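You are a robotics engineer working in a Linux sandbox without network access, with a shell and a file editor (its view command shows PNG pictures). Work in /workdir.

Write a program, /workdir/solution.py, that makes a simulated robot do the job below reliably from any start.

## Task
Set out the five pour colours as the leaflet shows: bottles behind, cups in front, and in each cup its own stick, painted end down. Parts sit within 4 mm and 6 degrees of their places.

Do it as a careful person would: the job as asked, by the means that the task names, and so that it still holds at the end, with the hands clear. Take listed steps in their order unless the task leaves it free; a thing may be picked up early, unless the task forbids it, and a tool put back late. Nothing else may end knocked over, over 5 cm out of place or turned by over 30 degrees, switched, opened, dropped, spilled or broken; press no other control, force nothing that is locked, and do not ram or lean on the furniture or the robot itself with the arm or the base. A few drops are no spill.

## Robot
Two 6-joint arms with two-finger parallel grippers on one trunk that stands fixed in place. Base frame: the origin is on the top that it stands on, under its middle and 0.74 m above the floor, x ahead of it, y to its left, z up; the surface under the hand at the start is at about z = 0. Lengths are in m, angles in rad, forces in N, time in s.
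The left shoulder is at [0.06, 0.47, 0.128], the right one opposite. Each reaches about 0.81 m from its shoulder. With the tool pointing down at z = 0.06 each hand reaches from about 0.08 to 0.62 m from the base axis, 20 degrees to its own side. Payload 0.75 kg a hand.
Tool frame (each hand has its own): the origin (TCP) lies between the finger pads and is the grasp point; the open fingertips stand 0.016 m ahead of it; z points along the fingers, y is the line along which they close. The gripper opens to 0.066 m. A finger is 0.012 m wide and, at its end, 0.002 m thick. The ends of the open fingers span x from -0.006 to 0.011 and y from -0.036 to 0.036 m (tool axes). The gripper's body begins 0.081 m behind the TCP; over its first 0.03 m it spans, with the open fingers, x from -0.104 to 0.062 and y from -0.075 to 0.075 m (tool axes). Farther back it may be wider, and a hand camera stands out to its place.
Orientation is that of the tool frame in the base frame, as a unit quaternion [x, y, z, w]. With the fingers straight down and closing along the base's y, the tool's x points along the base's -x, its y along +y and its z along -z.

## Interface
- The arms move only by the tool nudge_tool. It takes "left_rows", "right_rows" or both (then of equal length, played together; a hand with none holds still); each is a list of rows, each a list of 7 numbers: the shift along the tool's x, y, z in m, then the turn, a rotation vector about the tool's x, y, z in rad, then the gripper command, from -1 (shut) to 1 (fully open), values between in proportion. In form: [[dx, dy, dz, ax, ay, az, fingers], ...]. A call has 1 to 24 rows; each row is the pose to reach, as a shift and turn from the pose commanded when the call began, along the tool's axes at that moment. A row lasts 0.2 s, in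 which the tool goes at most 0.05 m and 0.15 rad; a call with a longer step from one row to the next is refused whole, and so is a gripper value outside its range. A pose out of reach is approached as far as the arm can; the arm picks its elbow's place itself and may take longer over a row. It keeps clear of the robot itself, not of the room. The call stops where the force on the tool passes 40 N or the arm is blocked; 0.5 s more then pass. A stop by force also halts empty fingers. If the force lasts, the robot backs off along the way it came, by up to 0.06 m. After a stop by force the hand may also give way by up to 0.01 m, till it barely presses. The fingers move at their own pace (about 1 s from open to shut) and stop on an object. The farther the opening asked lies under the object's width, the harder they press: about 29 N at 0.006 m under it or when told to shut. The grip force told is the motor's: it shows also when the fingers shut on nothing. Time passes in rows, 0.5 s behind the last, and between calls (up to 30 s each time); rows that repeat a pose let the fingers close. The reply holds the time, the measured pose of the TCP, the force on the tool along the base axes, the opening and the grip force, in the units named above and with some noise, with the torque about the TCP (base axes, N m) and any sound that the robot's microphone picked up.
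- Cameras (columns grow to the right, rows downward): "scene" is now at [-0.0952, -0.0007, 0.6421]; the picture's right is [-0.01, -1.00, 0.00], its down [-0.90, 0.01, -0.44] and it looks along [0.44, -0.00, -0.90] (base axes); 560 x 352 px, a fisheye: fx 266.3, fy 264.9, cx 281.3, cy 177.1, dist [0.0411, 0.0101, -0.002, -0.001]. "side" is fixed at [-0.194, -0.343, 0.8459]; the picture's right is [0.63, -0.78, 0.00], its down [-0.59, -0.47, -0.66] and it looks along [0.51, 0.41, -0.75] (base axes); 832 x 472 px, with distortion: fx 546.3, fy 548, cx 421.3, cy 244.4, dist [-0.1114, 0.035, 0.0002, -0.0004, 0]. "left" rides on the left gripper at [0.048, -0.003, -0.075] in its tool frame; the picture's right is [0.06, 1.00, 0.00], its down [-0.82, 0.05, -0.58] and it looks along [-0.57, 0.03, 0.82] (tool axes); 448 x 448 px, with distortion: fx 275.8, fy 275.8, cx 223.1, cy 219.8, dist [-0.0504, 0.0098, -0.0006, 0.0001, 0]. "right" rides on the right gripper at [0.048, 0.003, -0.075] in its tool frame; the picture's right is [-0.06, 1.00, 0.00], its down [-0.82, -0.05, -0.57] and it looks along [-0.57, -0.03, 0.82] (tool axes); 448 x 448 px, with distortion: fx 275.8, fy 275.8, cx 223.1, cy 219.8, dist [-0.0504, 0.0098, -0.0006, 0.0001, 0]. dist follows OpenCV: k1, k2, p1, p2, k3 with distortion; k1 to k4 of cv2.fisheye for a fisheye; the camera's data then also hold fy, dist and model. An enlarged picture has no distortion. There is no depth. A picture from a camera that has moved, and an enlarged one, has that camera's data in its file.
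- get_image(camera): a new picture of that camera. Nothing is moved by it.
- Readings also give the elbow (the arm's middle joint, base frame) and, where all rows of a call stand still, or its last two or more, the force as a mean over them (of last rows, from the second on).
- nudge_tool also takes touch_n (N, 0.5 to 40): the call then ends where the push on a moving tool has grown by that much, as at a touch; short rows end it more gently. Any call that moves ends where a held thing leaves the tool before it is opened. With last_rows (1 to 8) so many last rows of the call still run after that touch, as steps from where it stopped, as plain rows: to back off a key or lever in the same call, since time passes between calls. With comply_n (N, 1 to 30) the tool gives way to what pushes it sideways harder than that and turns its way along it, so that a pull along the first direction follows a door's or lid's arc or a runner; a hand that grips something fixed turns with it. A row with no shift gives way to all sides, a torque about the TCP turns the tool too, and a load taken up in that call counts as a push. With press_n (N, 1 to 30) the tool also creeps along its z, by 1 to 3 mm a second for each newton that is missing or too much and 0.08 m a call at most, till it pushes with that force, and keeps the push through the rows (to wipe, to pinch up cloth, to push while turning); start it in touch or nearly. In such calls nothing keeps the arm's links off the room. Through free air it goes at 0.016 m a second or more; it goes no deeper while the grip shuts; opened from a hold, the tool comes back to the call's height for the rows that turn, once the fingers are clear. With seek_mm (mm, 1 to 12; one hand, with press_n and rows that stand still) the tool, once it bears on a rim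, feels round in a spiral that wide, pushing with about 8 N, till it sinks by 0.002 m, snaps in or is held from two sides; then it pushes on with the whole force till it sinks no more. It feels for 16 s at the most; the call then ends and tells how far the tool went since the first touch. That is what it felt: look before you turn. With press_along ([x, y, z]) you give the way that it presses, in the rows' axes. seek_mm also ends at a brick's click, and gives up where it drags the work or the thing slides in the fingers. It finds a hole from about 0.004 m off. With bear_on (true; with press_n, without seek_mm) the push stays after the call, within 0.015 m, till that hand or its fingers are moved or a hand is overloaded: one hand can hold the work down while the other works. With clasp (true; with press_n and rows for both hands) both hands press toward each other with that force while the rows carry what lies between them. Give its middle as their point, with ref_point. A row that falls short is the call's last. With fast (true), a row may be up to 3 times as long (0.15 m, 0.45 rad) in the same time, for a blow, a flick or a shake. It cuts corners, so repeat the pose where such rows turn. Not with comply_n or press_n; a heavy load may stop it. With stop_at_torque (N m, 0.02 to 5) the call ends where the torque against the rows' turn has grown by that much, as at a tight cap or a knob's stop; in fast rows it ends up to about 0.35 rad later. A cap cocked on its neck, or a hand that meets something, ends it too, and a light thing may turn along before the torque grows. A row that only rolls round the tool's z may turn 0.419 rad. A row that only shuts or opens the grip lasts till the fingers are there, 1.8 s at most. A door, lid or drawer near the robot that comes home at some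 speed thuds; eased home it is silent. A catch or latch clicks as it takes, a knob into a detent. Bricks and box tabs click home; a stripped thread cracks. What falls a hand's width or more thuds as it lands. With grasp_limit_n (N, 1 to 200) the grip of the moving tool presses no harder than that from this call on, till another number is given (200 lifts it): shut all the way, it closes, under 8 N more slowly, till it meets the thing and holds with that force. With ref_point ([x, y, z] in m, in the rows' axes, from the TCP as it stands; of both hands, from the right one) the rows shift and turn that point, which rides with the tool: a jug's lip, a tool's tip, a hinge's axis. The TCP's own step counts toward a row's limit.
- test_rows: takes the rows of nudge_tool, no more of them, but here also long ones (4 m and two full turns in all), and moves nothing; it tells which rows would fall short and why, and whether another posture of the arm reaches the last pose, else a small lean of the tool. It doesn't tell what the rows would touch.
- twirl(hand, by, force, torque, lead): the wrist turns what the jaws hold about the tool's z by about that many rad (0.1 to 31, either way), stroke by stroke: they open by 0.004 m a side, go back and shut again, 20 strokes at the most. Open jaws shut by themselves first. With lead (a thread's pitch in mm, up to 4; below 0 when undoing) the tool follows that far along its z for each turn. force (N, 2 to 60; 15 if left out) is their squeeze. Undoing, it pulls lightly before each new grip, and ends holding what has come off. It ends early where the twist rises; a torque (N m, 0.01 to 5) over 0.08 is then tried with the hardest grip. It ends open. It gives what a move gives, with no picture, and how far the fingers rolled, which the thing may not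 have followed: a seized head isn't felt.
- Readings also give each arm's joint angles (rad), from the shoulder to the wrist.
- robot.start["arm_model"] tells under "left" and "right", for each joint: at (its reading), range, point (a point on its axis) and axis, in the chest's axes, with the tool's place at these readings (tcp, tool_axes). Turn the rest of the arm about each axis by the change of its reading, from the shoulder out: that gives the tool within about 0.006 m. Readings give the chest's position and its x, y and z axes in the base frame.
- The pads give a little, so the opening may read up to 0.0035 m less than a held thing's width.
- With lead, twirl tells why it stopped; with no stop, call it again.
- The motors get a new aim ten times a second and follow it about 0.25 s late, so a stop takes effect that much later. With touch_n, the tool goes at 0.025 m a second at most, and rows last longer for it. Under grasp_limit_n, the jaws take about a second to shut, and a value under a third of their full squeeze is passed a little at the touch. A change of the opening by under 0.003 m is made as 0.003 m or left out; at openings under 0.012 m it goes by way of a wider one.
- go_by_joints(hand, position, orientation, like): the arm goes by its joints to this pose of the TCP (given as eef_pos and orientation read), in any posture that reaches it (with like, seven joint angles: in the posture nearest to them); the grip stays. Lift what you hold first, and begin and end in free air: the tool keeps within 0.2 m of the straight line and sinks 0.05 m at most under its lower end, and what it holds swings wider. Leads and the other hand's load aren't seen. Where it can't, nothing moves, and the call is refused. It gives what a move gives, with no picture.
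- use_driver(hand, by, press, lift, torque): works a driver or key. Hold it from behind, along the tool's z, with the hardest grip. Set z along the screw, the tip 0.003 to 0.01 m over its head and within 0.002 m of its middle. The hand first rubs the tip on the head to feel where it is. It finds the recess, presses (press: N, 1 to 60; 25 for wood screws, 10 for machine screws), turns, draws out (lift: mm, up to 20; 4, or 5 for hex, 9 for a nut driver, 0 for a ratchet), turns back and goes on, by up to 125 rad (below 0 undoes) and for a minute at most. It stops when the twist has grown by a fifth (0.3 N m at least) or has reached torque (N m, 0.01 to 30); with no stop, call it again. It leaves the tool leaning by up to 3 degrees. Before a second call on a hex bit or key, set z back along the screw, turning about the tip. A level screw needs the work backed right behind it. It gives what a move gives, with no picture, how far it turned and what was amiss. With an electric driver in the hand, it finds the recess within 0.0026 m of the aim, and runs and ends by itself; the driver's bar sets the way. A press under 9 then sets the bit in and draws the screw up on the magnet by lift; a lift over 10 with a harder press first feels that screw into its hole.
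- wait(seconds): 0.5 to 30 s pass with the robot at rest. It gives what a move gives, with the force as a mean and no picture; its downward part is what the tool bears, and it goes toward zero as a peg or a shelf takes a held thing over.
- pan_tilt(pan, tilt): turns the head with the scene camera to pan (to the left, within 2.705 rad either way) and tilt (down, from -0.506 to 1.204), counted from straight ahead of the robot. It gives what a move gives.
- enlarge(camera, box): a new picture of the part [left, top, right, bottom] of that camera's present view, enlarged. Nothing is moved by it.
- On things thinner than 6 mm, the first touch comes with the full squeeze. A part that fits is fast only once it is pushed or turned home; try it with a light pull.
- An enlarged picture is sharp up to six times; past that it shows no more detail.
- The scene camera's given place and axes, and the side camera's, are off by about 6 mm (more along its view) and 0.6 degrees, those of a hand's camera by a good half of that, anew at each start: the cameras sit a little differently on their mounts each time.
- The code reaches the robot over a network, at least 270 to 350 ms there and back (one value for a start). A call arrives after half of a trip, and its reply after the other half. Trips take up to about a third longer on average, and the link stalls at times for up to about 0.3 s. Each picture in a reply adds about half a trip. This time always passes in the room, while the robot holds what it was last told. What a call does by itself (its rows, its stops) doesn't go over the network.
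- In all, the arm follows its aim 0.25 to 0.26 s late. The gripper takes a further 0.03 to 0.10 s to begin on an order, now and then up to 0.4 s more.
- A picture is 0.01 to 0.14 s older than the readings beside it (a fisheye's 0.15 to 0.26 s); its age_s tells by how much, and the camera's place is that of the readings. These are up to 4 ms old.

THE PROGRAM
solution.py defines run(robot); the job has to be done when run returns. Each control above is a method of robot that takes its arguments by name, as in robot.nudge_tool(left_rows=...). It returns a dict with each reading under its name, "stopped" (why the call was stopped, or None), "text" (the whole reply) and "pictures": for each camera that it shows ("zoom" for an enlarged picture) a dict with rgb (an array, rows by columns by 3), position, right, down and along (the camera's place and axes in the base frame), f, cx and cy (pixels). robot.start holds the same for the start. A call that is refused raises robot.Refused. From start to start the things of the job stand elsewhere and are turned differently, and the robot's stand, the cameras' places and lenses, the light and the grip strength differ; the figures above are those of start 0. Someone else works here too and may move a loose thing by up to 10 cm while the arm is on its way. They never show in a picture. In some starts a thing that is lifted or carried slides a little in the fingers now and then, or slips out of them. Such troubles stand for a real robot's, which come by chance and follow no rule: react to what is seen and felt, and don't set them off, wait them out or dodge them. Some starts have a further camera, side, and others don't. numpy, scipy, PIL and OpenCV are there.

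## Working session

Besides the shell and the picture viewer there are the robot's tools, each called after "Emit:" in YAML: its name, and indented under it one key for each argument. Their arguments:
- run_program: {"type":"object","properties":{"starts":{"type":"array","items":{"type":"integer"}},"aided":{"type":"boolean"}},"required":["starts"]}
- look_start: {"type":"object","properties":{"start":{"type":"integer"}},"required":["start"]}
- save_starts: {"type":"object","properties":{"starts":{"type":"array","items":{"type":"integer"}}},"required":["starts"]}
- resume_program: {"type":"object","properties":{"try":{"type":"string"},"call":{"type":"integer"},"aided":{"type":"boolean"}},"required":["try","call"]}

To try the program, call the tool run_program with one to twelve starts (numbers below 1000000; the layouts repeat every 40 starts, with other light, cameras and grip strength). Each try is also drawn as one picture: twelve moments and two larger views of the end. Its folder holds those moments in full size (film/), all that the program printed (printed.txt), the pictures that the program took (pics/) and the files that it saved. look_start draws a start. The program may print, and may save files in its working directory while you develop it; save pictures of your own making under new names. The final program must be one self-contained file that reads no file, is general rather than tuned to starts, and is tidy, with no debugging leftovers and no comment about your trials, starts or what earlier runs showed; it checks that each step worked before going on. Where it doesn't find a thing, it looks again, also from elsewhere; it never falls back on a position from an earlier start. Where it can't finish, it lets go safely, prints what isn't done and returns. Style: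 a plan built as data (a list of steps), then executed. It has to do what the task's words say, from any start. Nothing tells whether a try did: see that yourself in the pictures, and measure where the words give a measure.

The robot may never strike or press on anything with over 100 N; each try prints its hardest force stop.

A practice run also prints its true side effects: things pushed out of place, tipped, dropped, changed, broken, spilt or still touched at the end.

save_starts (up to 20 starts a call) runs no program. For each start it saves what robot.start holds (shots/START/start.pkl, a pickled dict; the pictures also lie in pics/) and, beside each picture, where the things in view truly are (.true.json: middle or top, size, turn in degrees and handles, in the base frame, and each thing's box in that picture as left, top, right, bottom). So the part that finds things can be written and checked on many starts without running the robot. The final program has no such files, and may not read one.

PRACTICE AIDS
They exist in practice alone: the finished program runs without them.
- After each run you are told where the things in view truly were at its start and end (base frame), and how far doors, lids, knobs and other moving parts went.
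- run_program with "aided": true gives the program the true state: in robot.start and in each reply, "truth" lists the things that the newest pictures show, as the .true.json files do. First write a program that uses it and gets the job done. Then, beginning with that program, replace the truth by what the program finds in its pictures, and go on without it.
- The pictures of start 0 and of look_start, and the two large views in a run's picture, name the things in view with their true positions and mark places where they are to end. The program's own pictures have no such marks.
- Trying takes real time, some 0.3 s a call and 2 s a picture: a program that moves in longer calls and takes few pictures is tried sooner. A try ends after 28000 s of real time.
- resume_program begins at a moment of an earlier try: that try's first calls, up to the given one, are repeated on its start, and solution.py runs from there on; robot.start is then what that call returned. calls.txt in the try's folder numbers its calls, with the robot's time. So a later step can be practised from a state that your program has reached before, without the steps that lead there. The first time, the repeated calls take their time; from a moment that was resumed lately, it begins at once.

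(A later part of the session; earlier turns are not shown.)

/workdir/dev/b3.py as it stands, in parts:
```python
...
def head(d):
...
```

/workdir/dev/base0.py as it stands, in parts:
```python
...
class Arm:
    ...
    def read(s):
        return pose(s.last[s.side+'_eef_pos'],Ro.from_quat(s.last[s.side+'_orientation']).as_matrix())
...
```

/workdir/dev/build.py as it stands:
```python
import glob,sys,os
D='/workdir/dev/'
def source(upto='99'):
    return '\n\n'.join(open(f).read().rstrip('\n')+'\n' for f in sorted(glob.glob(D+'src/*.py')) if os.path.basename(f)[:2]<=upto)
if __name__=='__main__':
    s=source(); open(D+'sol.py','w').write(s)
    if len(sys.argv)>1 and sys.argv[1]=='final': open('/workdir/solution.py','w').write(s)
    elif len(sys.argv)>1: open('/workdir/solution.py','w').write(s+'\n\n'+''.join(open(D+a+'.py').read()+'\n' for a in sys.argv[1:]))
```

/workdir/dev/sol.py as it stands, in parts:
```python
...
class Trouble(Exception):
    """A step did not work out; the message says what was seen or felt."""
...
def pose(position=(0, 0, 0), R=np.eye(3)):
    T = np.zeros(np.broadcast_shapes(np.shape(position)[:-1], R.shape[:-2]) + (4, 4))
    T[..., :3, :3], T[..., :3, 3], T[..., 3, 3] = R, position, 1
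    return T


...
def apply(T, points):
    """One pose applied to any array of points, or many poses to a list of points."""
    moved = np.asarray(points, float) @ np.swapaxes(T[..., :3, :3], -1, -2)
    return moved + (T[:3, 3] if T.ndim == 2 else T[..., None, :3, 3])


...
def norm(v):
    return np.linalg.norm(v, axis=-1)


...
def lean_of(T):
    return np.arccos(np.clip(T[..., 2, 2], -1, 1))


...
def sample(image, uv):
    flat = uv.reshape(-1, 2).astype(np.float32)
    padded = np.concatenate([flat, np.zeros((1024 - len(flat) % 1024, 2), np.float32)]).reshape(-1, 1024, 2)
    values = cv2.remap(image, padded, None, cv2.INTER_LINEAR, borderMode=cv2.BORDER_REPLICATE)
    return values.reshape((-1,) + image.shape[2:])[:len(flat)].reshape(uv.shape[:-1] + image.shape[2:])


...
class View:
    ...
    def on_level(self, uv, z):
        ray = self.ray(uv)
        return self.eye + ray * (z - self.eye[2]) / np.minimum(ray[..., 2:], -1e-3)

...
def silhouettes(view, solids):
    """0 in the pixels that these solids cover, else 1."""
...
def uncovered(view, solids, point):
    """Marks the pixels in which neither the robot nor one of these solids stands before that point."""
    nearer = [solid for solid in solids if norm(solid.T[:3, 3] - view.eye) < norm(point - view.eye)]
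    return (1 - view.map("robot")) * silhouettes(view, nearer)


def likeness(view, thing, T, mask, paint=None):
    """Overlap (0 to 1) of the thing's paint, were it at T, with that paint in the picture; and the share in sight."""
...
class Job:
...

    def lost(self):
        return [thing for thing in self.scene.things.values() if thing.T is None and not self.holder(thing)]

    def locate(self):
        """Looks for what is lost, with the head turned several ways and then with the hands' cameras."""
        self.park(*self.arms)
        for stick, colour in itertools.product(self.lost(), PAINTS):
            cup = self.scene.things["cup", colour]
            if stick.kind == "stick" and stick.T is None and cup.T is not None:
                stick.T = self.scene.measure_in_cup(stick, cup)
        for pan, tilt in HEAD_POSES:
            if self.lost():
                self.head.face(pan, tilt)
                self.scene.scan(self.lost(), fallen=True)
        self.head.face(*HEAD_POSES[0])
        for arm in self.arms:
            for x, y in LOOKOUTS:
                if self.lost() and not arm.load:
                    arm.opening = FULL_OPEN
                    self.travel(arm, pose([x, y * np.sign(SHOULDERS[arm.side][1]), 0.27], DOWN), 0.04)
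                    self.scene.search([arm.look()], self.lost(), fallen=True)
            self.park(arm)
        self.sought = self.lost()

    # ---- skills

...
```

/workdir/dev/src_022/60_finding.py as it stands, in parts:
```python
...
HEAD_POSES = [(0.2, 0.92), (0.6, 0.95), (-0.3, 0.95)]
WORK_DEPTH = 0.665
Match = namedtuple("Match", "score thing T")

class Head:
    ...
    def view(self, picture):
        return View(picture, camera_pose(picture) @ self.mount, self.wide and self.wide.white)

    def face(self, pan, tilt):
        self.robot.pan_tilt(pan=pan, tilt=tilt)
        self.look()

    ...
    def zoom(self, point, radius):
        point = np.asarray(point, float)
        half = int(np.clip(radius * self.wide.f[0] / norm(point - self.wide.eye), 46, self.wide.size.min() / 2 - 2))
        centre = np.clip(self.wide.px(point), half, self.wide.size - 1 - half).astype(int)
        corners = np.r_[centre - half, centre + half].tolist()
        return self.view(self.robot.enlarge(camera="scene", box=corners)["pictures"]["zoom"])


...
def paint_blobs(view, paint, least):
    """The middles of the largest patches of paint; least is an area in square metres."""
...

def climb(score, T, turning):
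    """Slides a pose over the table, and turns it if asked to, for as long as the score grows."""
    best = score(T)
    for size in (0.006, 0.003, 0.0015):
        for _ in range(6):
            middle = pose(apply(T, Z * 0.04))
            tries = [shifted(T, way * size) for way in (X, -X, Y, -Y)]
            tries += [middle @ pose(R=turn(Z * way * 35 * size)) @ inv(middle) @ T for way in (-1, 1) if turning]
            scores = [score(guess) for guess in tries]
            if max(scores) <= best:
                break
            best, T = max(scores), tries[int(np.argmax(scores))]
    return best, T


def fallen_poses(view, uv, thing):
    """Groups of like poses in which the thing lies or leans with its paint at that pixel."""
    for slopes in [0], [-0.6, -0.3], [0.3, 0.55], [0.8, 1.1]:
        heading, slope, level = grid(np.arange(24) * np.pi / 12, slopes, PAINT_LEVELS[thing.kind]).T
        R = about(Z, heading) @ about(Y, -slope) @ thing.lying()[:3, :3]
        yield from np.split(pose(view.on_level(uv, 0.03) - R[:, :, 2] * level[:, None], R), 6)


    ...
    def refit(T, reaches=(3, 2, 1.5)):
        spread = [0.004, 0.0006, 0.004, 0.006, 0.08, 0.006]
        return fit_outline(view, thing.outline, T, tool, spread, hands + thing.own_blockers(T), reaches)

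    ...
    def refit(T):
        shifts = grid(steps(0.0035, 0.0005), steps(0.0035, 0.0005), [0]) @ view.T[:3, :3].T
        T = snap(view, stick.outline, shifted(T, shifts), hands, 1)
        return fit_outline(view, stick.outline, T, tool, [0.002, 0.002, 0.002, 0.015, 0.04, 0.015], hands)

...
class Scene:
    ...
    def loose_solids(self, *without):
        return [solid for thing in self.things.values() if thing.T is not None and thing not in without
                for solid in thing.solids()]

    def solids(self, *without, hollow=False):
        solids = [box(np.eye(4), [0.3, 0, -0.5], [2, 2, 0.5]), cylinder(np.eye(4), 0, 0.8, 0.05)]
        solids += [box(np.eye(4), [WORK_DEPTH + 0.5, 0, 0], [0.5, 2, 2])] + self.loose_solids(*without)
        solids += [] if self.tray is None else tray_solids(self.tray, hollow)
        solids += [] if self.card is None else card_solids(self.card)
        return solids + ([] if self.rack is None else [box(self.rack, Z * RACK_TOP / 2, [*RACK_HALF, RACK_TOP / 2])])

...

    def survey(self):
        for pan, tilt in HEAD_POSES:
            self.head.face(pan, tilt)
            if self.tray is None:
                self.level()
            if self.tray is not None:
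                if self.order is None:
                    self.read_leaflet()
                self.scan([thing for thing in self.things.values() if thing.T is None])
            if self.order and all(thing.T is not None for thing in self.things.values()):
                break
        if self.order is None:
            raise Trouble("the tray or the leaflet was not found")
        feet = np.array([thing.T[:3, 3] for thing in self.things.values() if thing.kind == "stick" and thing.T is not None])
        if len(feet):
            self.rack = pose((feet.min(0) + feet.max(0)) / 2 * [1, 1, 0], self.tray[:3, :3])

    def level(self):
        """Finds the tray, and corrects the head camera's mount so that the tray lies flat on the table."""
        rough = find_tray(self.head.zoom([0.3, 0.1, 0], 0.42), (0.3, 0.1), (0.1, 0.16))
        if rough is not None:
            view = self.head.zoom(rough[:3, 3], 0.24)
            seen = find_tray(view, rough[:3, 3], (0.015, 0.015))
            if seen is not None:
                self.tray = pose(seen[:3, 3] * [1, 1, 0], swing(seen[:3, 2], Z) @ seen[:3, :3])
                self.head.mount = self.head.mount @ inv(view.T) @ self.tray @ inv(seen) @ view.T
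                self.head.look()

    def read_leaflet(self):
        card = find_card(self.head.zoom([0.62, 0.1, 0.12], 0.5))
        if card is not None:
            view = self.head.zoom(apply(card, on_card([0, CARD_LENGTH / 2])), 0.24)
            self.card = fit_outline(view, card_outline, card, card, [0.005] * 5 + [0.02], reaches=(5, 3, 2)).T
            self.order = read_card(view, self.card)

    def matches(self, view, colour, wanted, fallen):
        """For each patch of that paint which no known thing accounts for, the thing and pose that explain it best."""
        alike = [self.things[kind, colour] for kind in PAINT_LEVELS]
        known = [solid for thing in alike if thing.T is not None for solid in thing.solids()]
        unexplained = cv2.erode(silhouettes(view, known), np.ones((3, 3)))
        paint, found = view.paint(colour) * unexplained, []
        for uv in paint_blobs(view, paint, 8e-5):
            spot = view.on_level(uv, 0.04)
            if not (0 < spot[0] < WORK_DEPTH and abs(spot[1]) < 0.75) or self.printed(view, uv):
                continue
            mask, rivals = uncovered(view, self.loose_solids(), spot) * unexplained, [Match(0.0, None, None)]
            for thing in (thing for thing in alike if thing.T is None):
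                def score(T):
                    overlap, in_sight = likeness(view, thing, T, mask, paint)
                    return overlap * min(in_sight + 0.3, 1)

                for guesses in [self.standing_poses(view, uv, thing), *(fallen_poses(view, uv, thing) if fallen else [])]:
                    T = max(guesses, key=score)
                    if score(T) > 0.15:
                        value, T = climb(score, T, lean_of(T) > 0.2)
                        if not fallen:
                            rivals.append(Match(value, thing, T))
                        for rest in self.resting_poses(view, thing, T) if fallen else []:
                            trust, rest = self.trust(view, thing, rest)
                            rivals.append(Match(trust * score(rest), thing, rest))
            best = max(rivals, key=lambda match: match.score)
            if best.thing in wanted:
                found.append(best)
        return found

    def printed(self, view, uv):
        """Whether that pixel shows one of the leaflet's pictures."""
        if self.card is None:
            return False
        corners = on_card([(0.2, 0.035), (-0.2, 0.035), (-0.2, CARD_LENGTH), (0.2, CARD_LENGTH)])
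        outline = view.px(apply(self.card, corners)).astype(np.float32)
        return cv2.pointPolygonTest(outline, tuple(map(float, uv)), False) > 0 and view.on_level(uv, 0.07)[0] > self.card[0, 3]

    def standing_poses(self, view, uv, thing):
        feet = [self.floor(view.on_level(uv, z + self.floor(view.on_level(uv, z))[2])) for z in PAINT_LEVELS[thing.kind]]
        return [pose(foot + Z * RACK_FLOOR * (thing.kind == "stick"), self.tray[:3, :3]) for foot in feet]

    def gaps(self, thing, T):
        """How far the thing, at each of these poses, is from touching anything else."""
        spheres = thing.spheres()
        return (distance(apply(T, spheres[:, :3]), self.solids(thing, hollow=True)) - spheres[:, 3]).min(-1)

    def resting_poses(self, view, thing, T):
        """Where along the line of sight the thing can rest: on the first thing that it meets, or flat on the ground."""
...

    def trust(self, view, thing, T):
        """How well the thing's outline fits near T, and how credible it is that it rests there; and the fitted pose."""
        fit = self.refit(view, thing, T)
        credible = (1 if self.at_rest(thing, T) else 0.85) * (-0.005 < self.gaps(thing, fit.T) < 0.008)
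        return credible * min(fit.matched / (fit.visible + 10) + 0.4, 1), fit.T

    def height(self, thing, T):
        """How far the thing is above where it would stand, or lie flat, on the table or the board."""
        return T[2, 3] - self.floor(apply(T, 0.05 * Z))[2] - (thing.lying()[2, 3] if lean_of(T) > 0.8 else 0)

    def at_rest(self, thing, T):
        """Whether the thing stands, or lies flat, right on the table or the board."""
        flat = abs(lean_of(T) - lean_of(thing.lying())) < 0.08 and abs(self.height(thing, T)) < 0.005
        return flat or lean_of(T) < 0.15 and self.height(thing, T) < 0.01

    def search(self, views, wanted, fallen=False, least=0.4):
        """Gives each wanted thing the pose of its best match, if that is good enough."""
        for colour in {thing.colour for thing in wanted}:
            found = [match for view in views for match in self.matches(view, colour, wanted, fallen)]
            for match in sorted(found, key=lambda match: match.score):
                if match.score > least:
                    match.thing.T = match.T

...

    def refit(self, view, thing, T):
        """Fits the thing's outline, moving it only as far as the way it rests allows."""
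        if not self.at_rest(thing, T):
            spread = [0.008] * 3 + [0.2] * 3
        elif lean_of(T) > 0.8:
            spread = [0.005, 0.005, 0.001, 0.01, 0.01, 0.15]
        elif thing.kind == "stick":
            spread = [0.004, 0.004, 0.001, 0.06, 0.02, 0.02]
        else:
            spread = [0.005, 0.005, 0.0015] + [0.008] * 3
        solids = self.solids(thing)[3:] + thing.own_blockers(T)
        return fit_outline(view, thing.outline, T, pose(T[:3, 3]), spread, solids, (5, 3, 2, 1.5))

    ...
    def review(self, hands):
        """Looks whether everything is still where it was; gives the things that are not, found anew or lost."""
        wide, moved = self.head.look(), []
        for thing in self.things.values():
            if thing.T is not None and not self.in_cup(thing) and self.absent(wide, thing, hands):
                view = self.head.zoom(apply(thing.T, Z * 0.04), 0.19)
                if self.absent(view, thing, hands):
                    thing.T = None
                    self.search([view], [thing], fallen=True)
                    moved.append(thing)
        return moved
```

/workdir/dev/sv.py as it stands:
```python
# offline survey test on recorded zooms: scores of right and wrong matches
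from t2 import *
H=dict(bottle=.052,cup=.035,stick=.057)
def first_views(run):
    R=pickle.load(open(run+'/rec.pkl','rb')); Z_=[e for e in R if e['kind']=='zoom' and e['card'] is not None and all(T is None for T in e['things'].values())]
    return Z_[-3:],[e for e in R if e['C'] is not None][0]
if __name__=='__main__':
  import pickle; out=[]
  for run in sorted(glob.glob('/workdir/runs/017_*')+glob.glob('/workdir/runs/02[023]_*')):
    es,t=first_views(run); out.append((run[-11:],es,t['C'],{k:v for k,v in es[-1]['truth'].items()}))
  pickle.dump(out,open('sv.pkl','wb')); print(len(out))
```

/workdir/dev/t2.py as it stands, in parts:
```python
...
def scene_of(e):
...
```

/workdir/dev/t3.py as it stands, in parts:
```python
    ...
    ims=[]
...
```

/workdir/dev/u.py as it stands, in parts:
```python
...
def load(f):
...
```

```bash
cd /workdir/dev; cat >> t4.py <<'E'
g=lambda r:np.sqrt(r[4]*r[6]/(r[7]+30))
f=lambda r:(r[:4],np.round(r[4:],3).tolist(),round(float(g(r)),2))
print('wrong'); [print(f(r)) for r in sorted([r for r in rows if r[2]=='stick' and r[8]>.03],key=g)[-9:]]
print('right'); [print(f(r)) for r in sorted(best.values(),key=g)[:5]]; [print(f(r)) for r in sorted(best.values(),key=lambda r:r[9])[-4:]]
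E
python3 t4.py | tail -20;  python3 t3.py 500 023_start31:13,14 022_start19:15
```

```text
wrong
(('017_start10', 14, 'stick', 'teal'), [0.503, 0.472, 31.0, 48.0, 0.222, 0.221, 0.997], 0.45)
(('017_start22', 14, 'stick', 'violet'), [0.482, 0.387, 44.0, 74.0, 0.096, 0.095, 0.996], 0.45)
(('020_start22', 13, 'stick', 'violet'), [0.471, 0.396, 45.0, 74.0, 0.094, 0.093, 0.997], 0.45)
(('023_start33', 14, 'stick', 'teal'), [0.485, 0.506, 34.0, 48.0, 0.506, 0.503, 0.944], 0.46)
(('022_start26', 14, 'stick', 'teal'), [0.56, 0.644, 24.0, 33.0, 0.472, 0.469, 0.798], 0.46)
(('023_start33', 14, 'stick', 'violet'), [0.495, 0.429, 46.0, 74.0, 0.342, 0.34, 0.996], 0.47)
(('022_start29', 14, 'stick', 'violet'), [0.681, 0.733, 18.0, 26.0, 0.08, 0.079, 0.7], 0.47)
(('017_start14', 12, 'stick', 'violet'), [0.684, 0.421, 26.0, 51.0, 0.417, 0.42, 0.976], 0.47)
(('023_start31', 12, 'stick', 'violet'), [0.746, 0.726, 24.0, 44.0, 0.361, 0.36, 0.973], 0.49)
right
(('017_start11', 13, 'stick', 'gold'), [0.364, 0.361, 42.0, 74.0, 0.018, 0.016, 0.997], 0.38)
(('023_start31', 13, 'stick', 'violet'), [0.355, 0.354, 42.0, 63.0, 0.02, 0.023, 0.997], 0.4)
(('022_start19', 15, 'stick', 'violet'), [0.578, 0.599, 51.0, 74.0, 0.013, 0.011, 0.996], 0.53)
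(('020_start19', 15, 'stick', 'violet'), [0.578, 0.597, 51.0, 74.0, 0.013, 0.011, 0.996], 0.53)
(('017_start19', 15, 'stick', 'violet'), [0.562, 0.619, 53.0, 74.0, 0.012, 0.011, 0.996], 0.54)
(('022_start19', 15, 'stick', 'violet'), [0.578, 0.599, 51.0, 74.0, 0.013, 0.011, 0.996], 0.53)
(('017_start11', 13, 'stick', 'gold'), [0.364, 0.361, 42.0, 74.0, 0.018, 0.016, 0.997], 0.38)
(('020_start13', 14, 'stick', 'violet'), [0.647, 0.49, 55.0, 74.0, 0.009, 0.018, 0.996], 0.58)
(('023_start31', 13, 'stick', 'violet'), [0.355, 0.354, 42.0, 63.0, 0.02, 0.023, 0.997], 0.4)
```

View /workdir/dev/m.png

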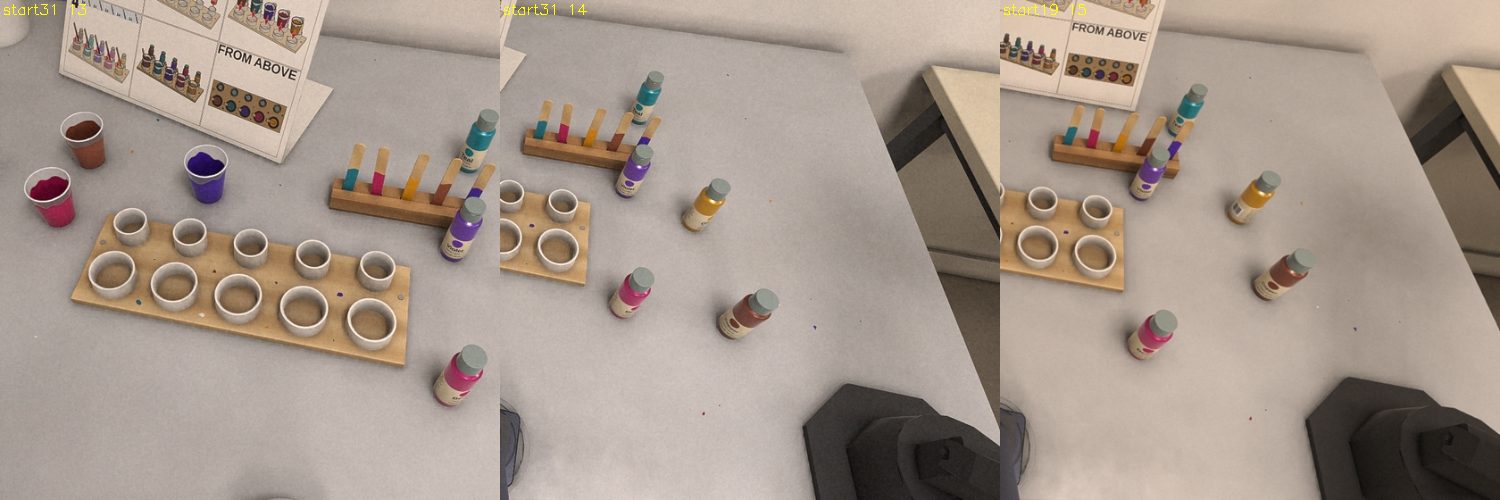

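```bash
cd /workdir/dev; python3 - <<'E'
p='src/60_finding.py'; s=open(p).read()
old=s[s.index("    def survey("):s.index("    def level(")]
new='''    def lost(self):
        return [thing for thing in self.things.values() if thing.T is None]

    def survey(self):
        for pan, tilt in HEAD_POSES:
            self.head.face(pan, tilt)
            if self.tray is None:
                self.level()
            if self.tray is not None:
                if self.order is None:
                    self.read_leaflet()
                self.scan()
            if self.order and not self.lost():
                break
        if self.order is None:
            raise Trouble("the tray or the leaflet was not found")

    def place_rack(self):
        """The rack is taken to be under the sticks that stand in it."""
        feet = [thing.T[:3, 3] for thing in self.things.values()
                if thing.kind == "stick" and thing.T is not None and lean_of(thing.T) < 0.2]
        if feet:
            self.rack = pose((np.min(feet, 0) + np.max(feet, 0)) / 2 * [1, 1, 0], self.tray[:3, :3])

'''
s=s.replace(old,new)
old=s[s.index("    def matches("):s.index("    def printed(")]
new='''    def unexplained(self, view, colour):
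        """Marks the pixels in which no known thing of that colour is."""
        known = [solid for thing in self.things.values() if thing.colour == colour and thing.T is not None
                 for solid in thing.solids()]
        return cv2.erode(silhouettes(view, known), np.ones((3, 3)))

    def matches(self, view, colour, fallen):
        """For each patch of that paint which no known thing accounts for, the lost things and poses that may explain it."""
        unexplained = self.unexplained(view, colour)
        paint = view.paint(colour) * unexplained
        for uv, thing in itertools.product(paint_blobs(view, paint, 8e-5), self.lost()):
            spot = view.on_level(uv, 0.04)
            if thing.colour != colour or not (0 < spot[0] < WORK_DEPTH and abs(spot[1]) < 0.75) or self.printed(view, uv):
                continue
            mask = uncovered(view, self.loose_solids(), spot) * unexplained

            def score(T):
                overlap, in_sight = likeness(view, thing, T, mask, paint)
                return overlap * min(in_sight + 0.3, 1)

            for guesses in [self.standing_poses(view, uv, thing), *(fallen_poses(view, uv, thing) if fallen else [])]:
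                guess = max(guesses, key=score)
                for T in self.resting_poses(view, thing, climb(score, guess)) if score(guess) > 0.15 else []:
                    fit = self.refit(view, thing, T)
                    value = np.sqrt(score(fit.T) * fit.matched / (fit.visible + 30)) * self.credibility(thing, fit.T)
                    yield Match(value, thing, fit.T, view, uv)

'''
s=s.replace(old,new)
old=s[s.index("    def trust("):s.index("    def height(")]
new='''    def credibility(self, thing, T):
        """A thing rests on something without reaching into it, and rather on the ground than on other things."""
        if lean_of(T) < 0.2 and self.at_rest(thing, T):
            return 1.0
        return (1 if self.at_rest(thing, T) else 0.88) * (-0.005 < self.gaps(thing, T) < 0.008)

'''
s=s.replace(old,new)
old=s[s.index("    def search("):s.index("    def refit(self")]
new='''    def search(self, views, fallen=False, bars=(0.5, 0.4)):
        """Gives lost things the poses of their best matches; the surest come first, as they explain and hide others."""
        for bar in bars:
            for colour in {thing.colour for thing in self.lost()}:
                found = [match for view in views for match in self.matches(view, colour, fallen) if match.score > bar]
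                for match in sorted(found, key=lambda match: -match.score):
                    if match.thing.T is None and sample(self.unexplained(match.view, colour), match.uv) > 0.5:
                        match.thing.T = match.T

    def scan(self, fallen=False):
        self.search([self.head.zoom([0.33, y, 0.03], 0.29) for y in (0.45, 0.1, -0.25)], fallen, (0.5, 0.4, 0.33))

'''
s=s.replace(old,new)
s=s.replace('Match = namedtuple("Match", "score thing T")','Match = namedtuple("Match", "score thing T view uv")')
s=s.replace('''def climb(score, T, turning):
    """Slides a pose over the table, and turns it if asked to, for as long as the score grows."""
    best = score(T)''','''def climb(score, T):
    """Slides a pose over the table, and turns it unless it is upright, for as long as the score grows."""
    best, turning = score(T), lean_of(T) > 0.2''').replace("    return best, T\n\n\ndef fallen_poses","    return T\n\n\ndef fallen_poses")
s=s.replace("self.search([view], [thing], fallen=True)","self.search([view], fallen=True)")
open(p,'w').write(s)
E
python3 build.py; cat > sv3.py <<'E'
from sv import *
D=pickle.load(open('sv.pkl','rb')); errs=[]
for run,es,C,tr in D[int(sys.argv[1])::2]:
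    sc=scene_of(es[0]); t0=time.time(); sc.search([view(e) for e in es],False,(0.5,0.4,0.33)); bad=[]
    for k,t in sc.things.items():
        if k not in tr: continue
        e=None if t.T is None else (apply(t.T,Z*H[k[0]])-apply(C,tr[k]['centre']))*1e3
        if e is None or norm(e)>4.5: bad.append((k,e))
    print(run,'%.1f'%(time.time()-t0),bad) if bad else 0
print(time.time()-t0)
E
(python3 sv3.py 0 & python3 sv3.py 1; wait)
```

```text
017_start19 2.6 [(('stick', 'violet'), array([ 9.9, -4.3, -0.4]))]
020_start19 2.5 [(('stick', 'violet'), array([10.5, -4.1, -0.4]))]
022_start19 2.0 [(('stick', 'violet'), array([10.5, -4.1, -0.4]))]
2.5987048149108887
023_start31 2.5 [(('stick', 'violet'), array([11.4, -4.1, -0. ]))]
2.448669195175171
```

```bash
cd /workdir/dev; ls; wc -l src/*; cat build.py
```

```text
__pycache__
a1.py
a2.py
a3.py
a4.py
a5.py
a6.py
b1.py
b2.py
b3.py
b4.py
b5.py
ba.py
base0.py
build.py
c1.py
chaos.py
chaos.txt
dbg.py
exp1.py
exp2.py
exp3.py
exp4.py
fa.py
ff.py
fits.pkl
fo.py
fol.py
hold.py
hold2.py
hold3.py
hs.py
hs2.py
ic.py
ic2.py
ic3.py
k0.py
lb.py
lg.sh
lo.py
m.png
m2.png
m_bottle.png
m_cup.png
mont.py
off.py
only.py
rh.py
rh2.py
rh3.py
s1.txt
s2.txt
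se.py
se2.py
se3.py
shape.py
sim.py
sim2.py
sl.py
sol.py
src
src_020
src_022
st.py
stats.py
sv.pkl
sv.py
sv2.py
sv2_0.pkl
sv2_1.pkl
sv3.py
t1.py
t2.py
t3.py
t4.py
tr.py
u.py
v0.py
  175 src/10_base.py
  246 src/20_view.py
  201 src/30_shapes.py
   87 src/40_kinematics.py
  186 src/50_arm.py
  340 src/60_finding.py
  207 src/70_planning.py
  413 src/80_job.py
 1855 total
import glob,sys,os
D='/workdir/dev/'
def source(upto='99'):
    return '\n\n'.join(open(f).read().rstrip('\n')+'\n' for f in sorted(glob.glob(D+'src/*.py')) if os.path.basename(f)[:2]<=upto)
if __name__=='__main__':
    s=source(); open(D+'sol.py','w').write(s)
    if len(sys.argv)>1 and sys.argv[1]=='final': open('/workdir/solution.py','w').write(s)
    elif len(sys.argv)>1: open('/workdir/solution.py','w').write(s+'\n\n'+''.join(open(D+a+'.py').read()+'\n' for a in sys.argv[1:]))
```

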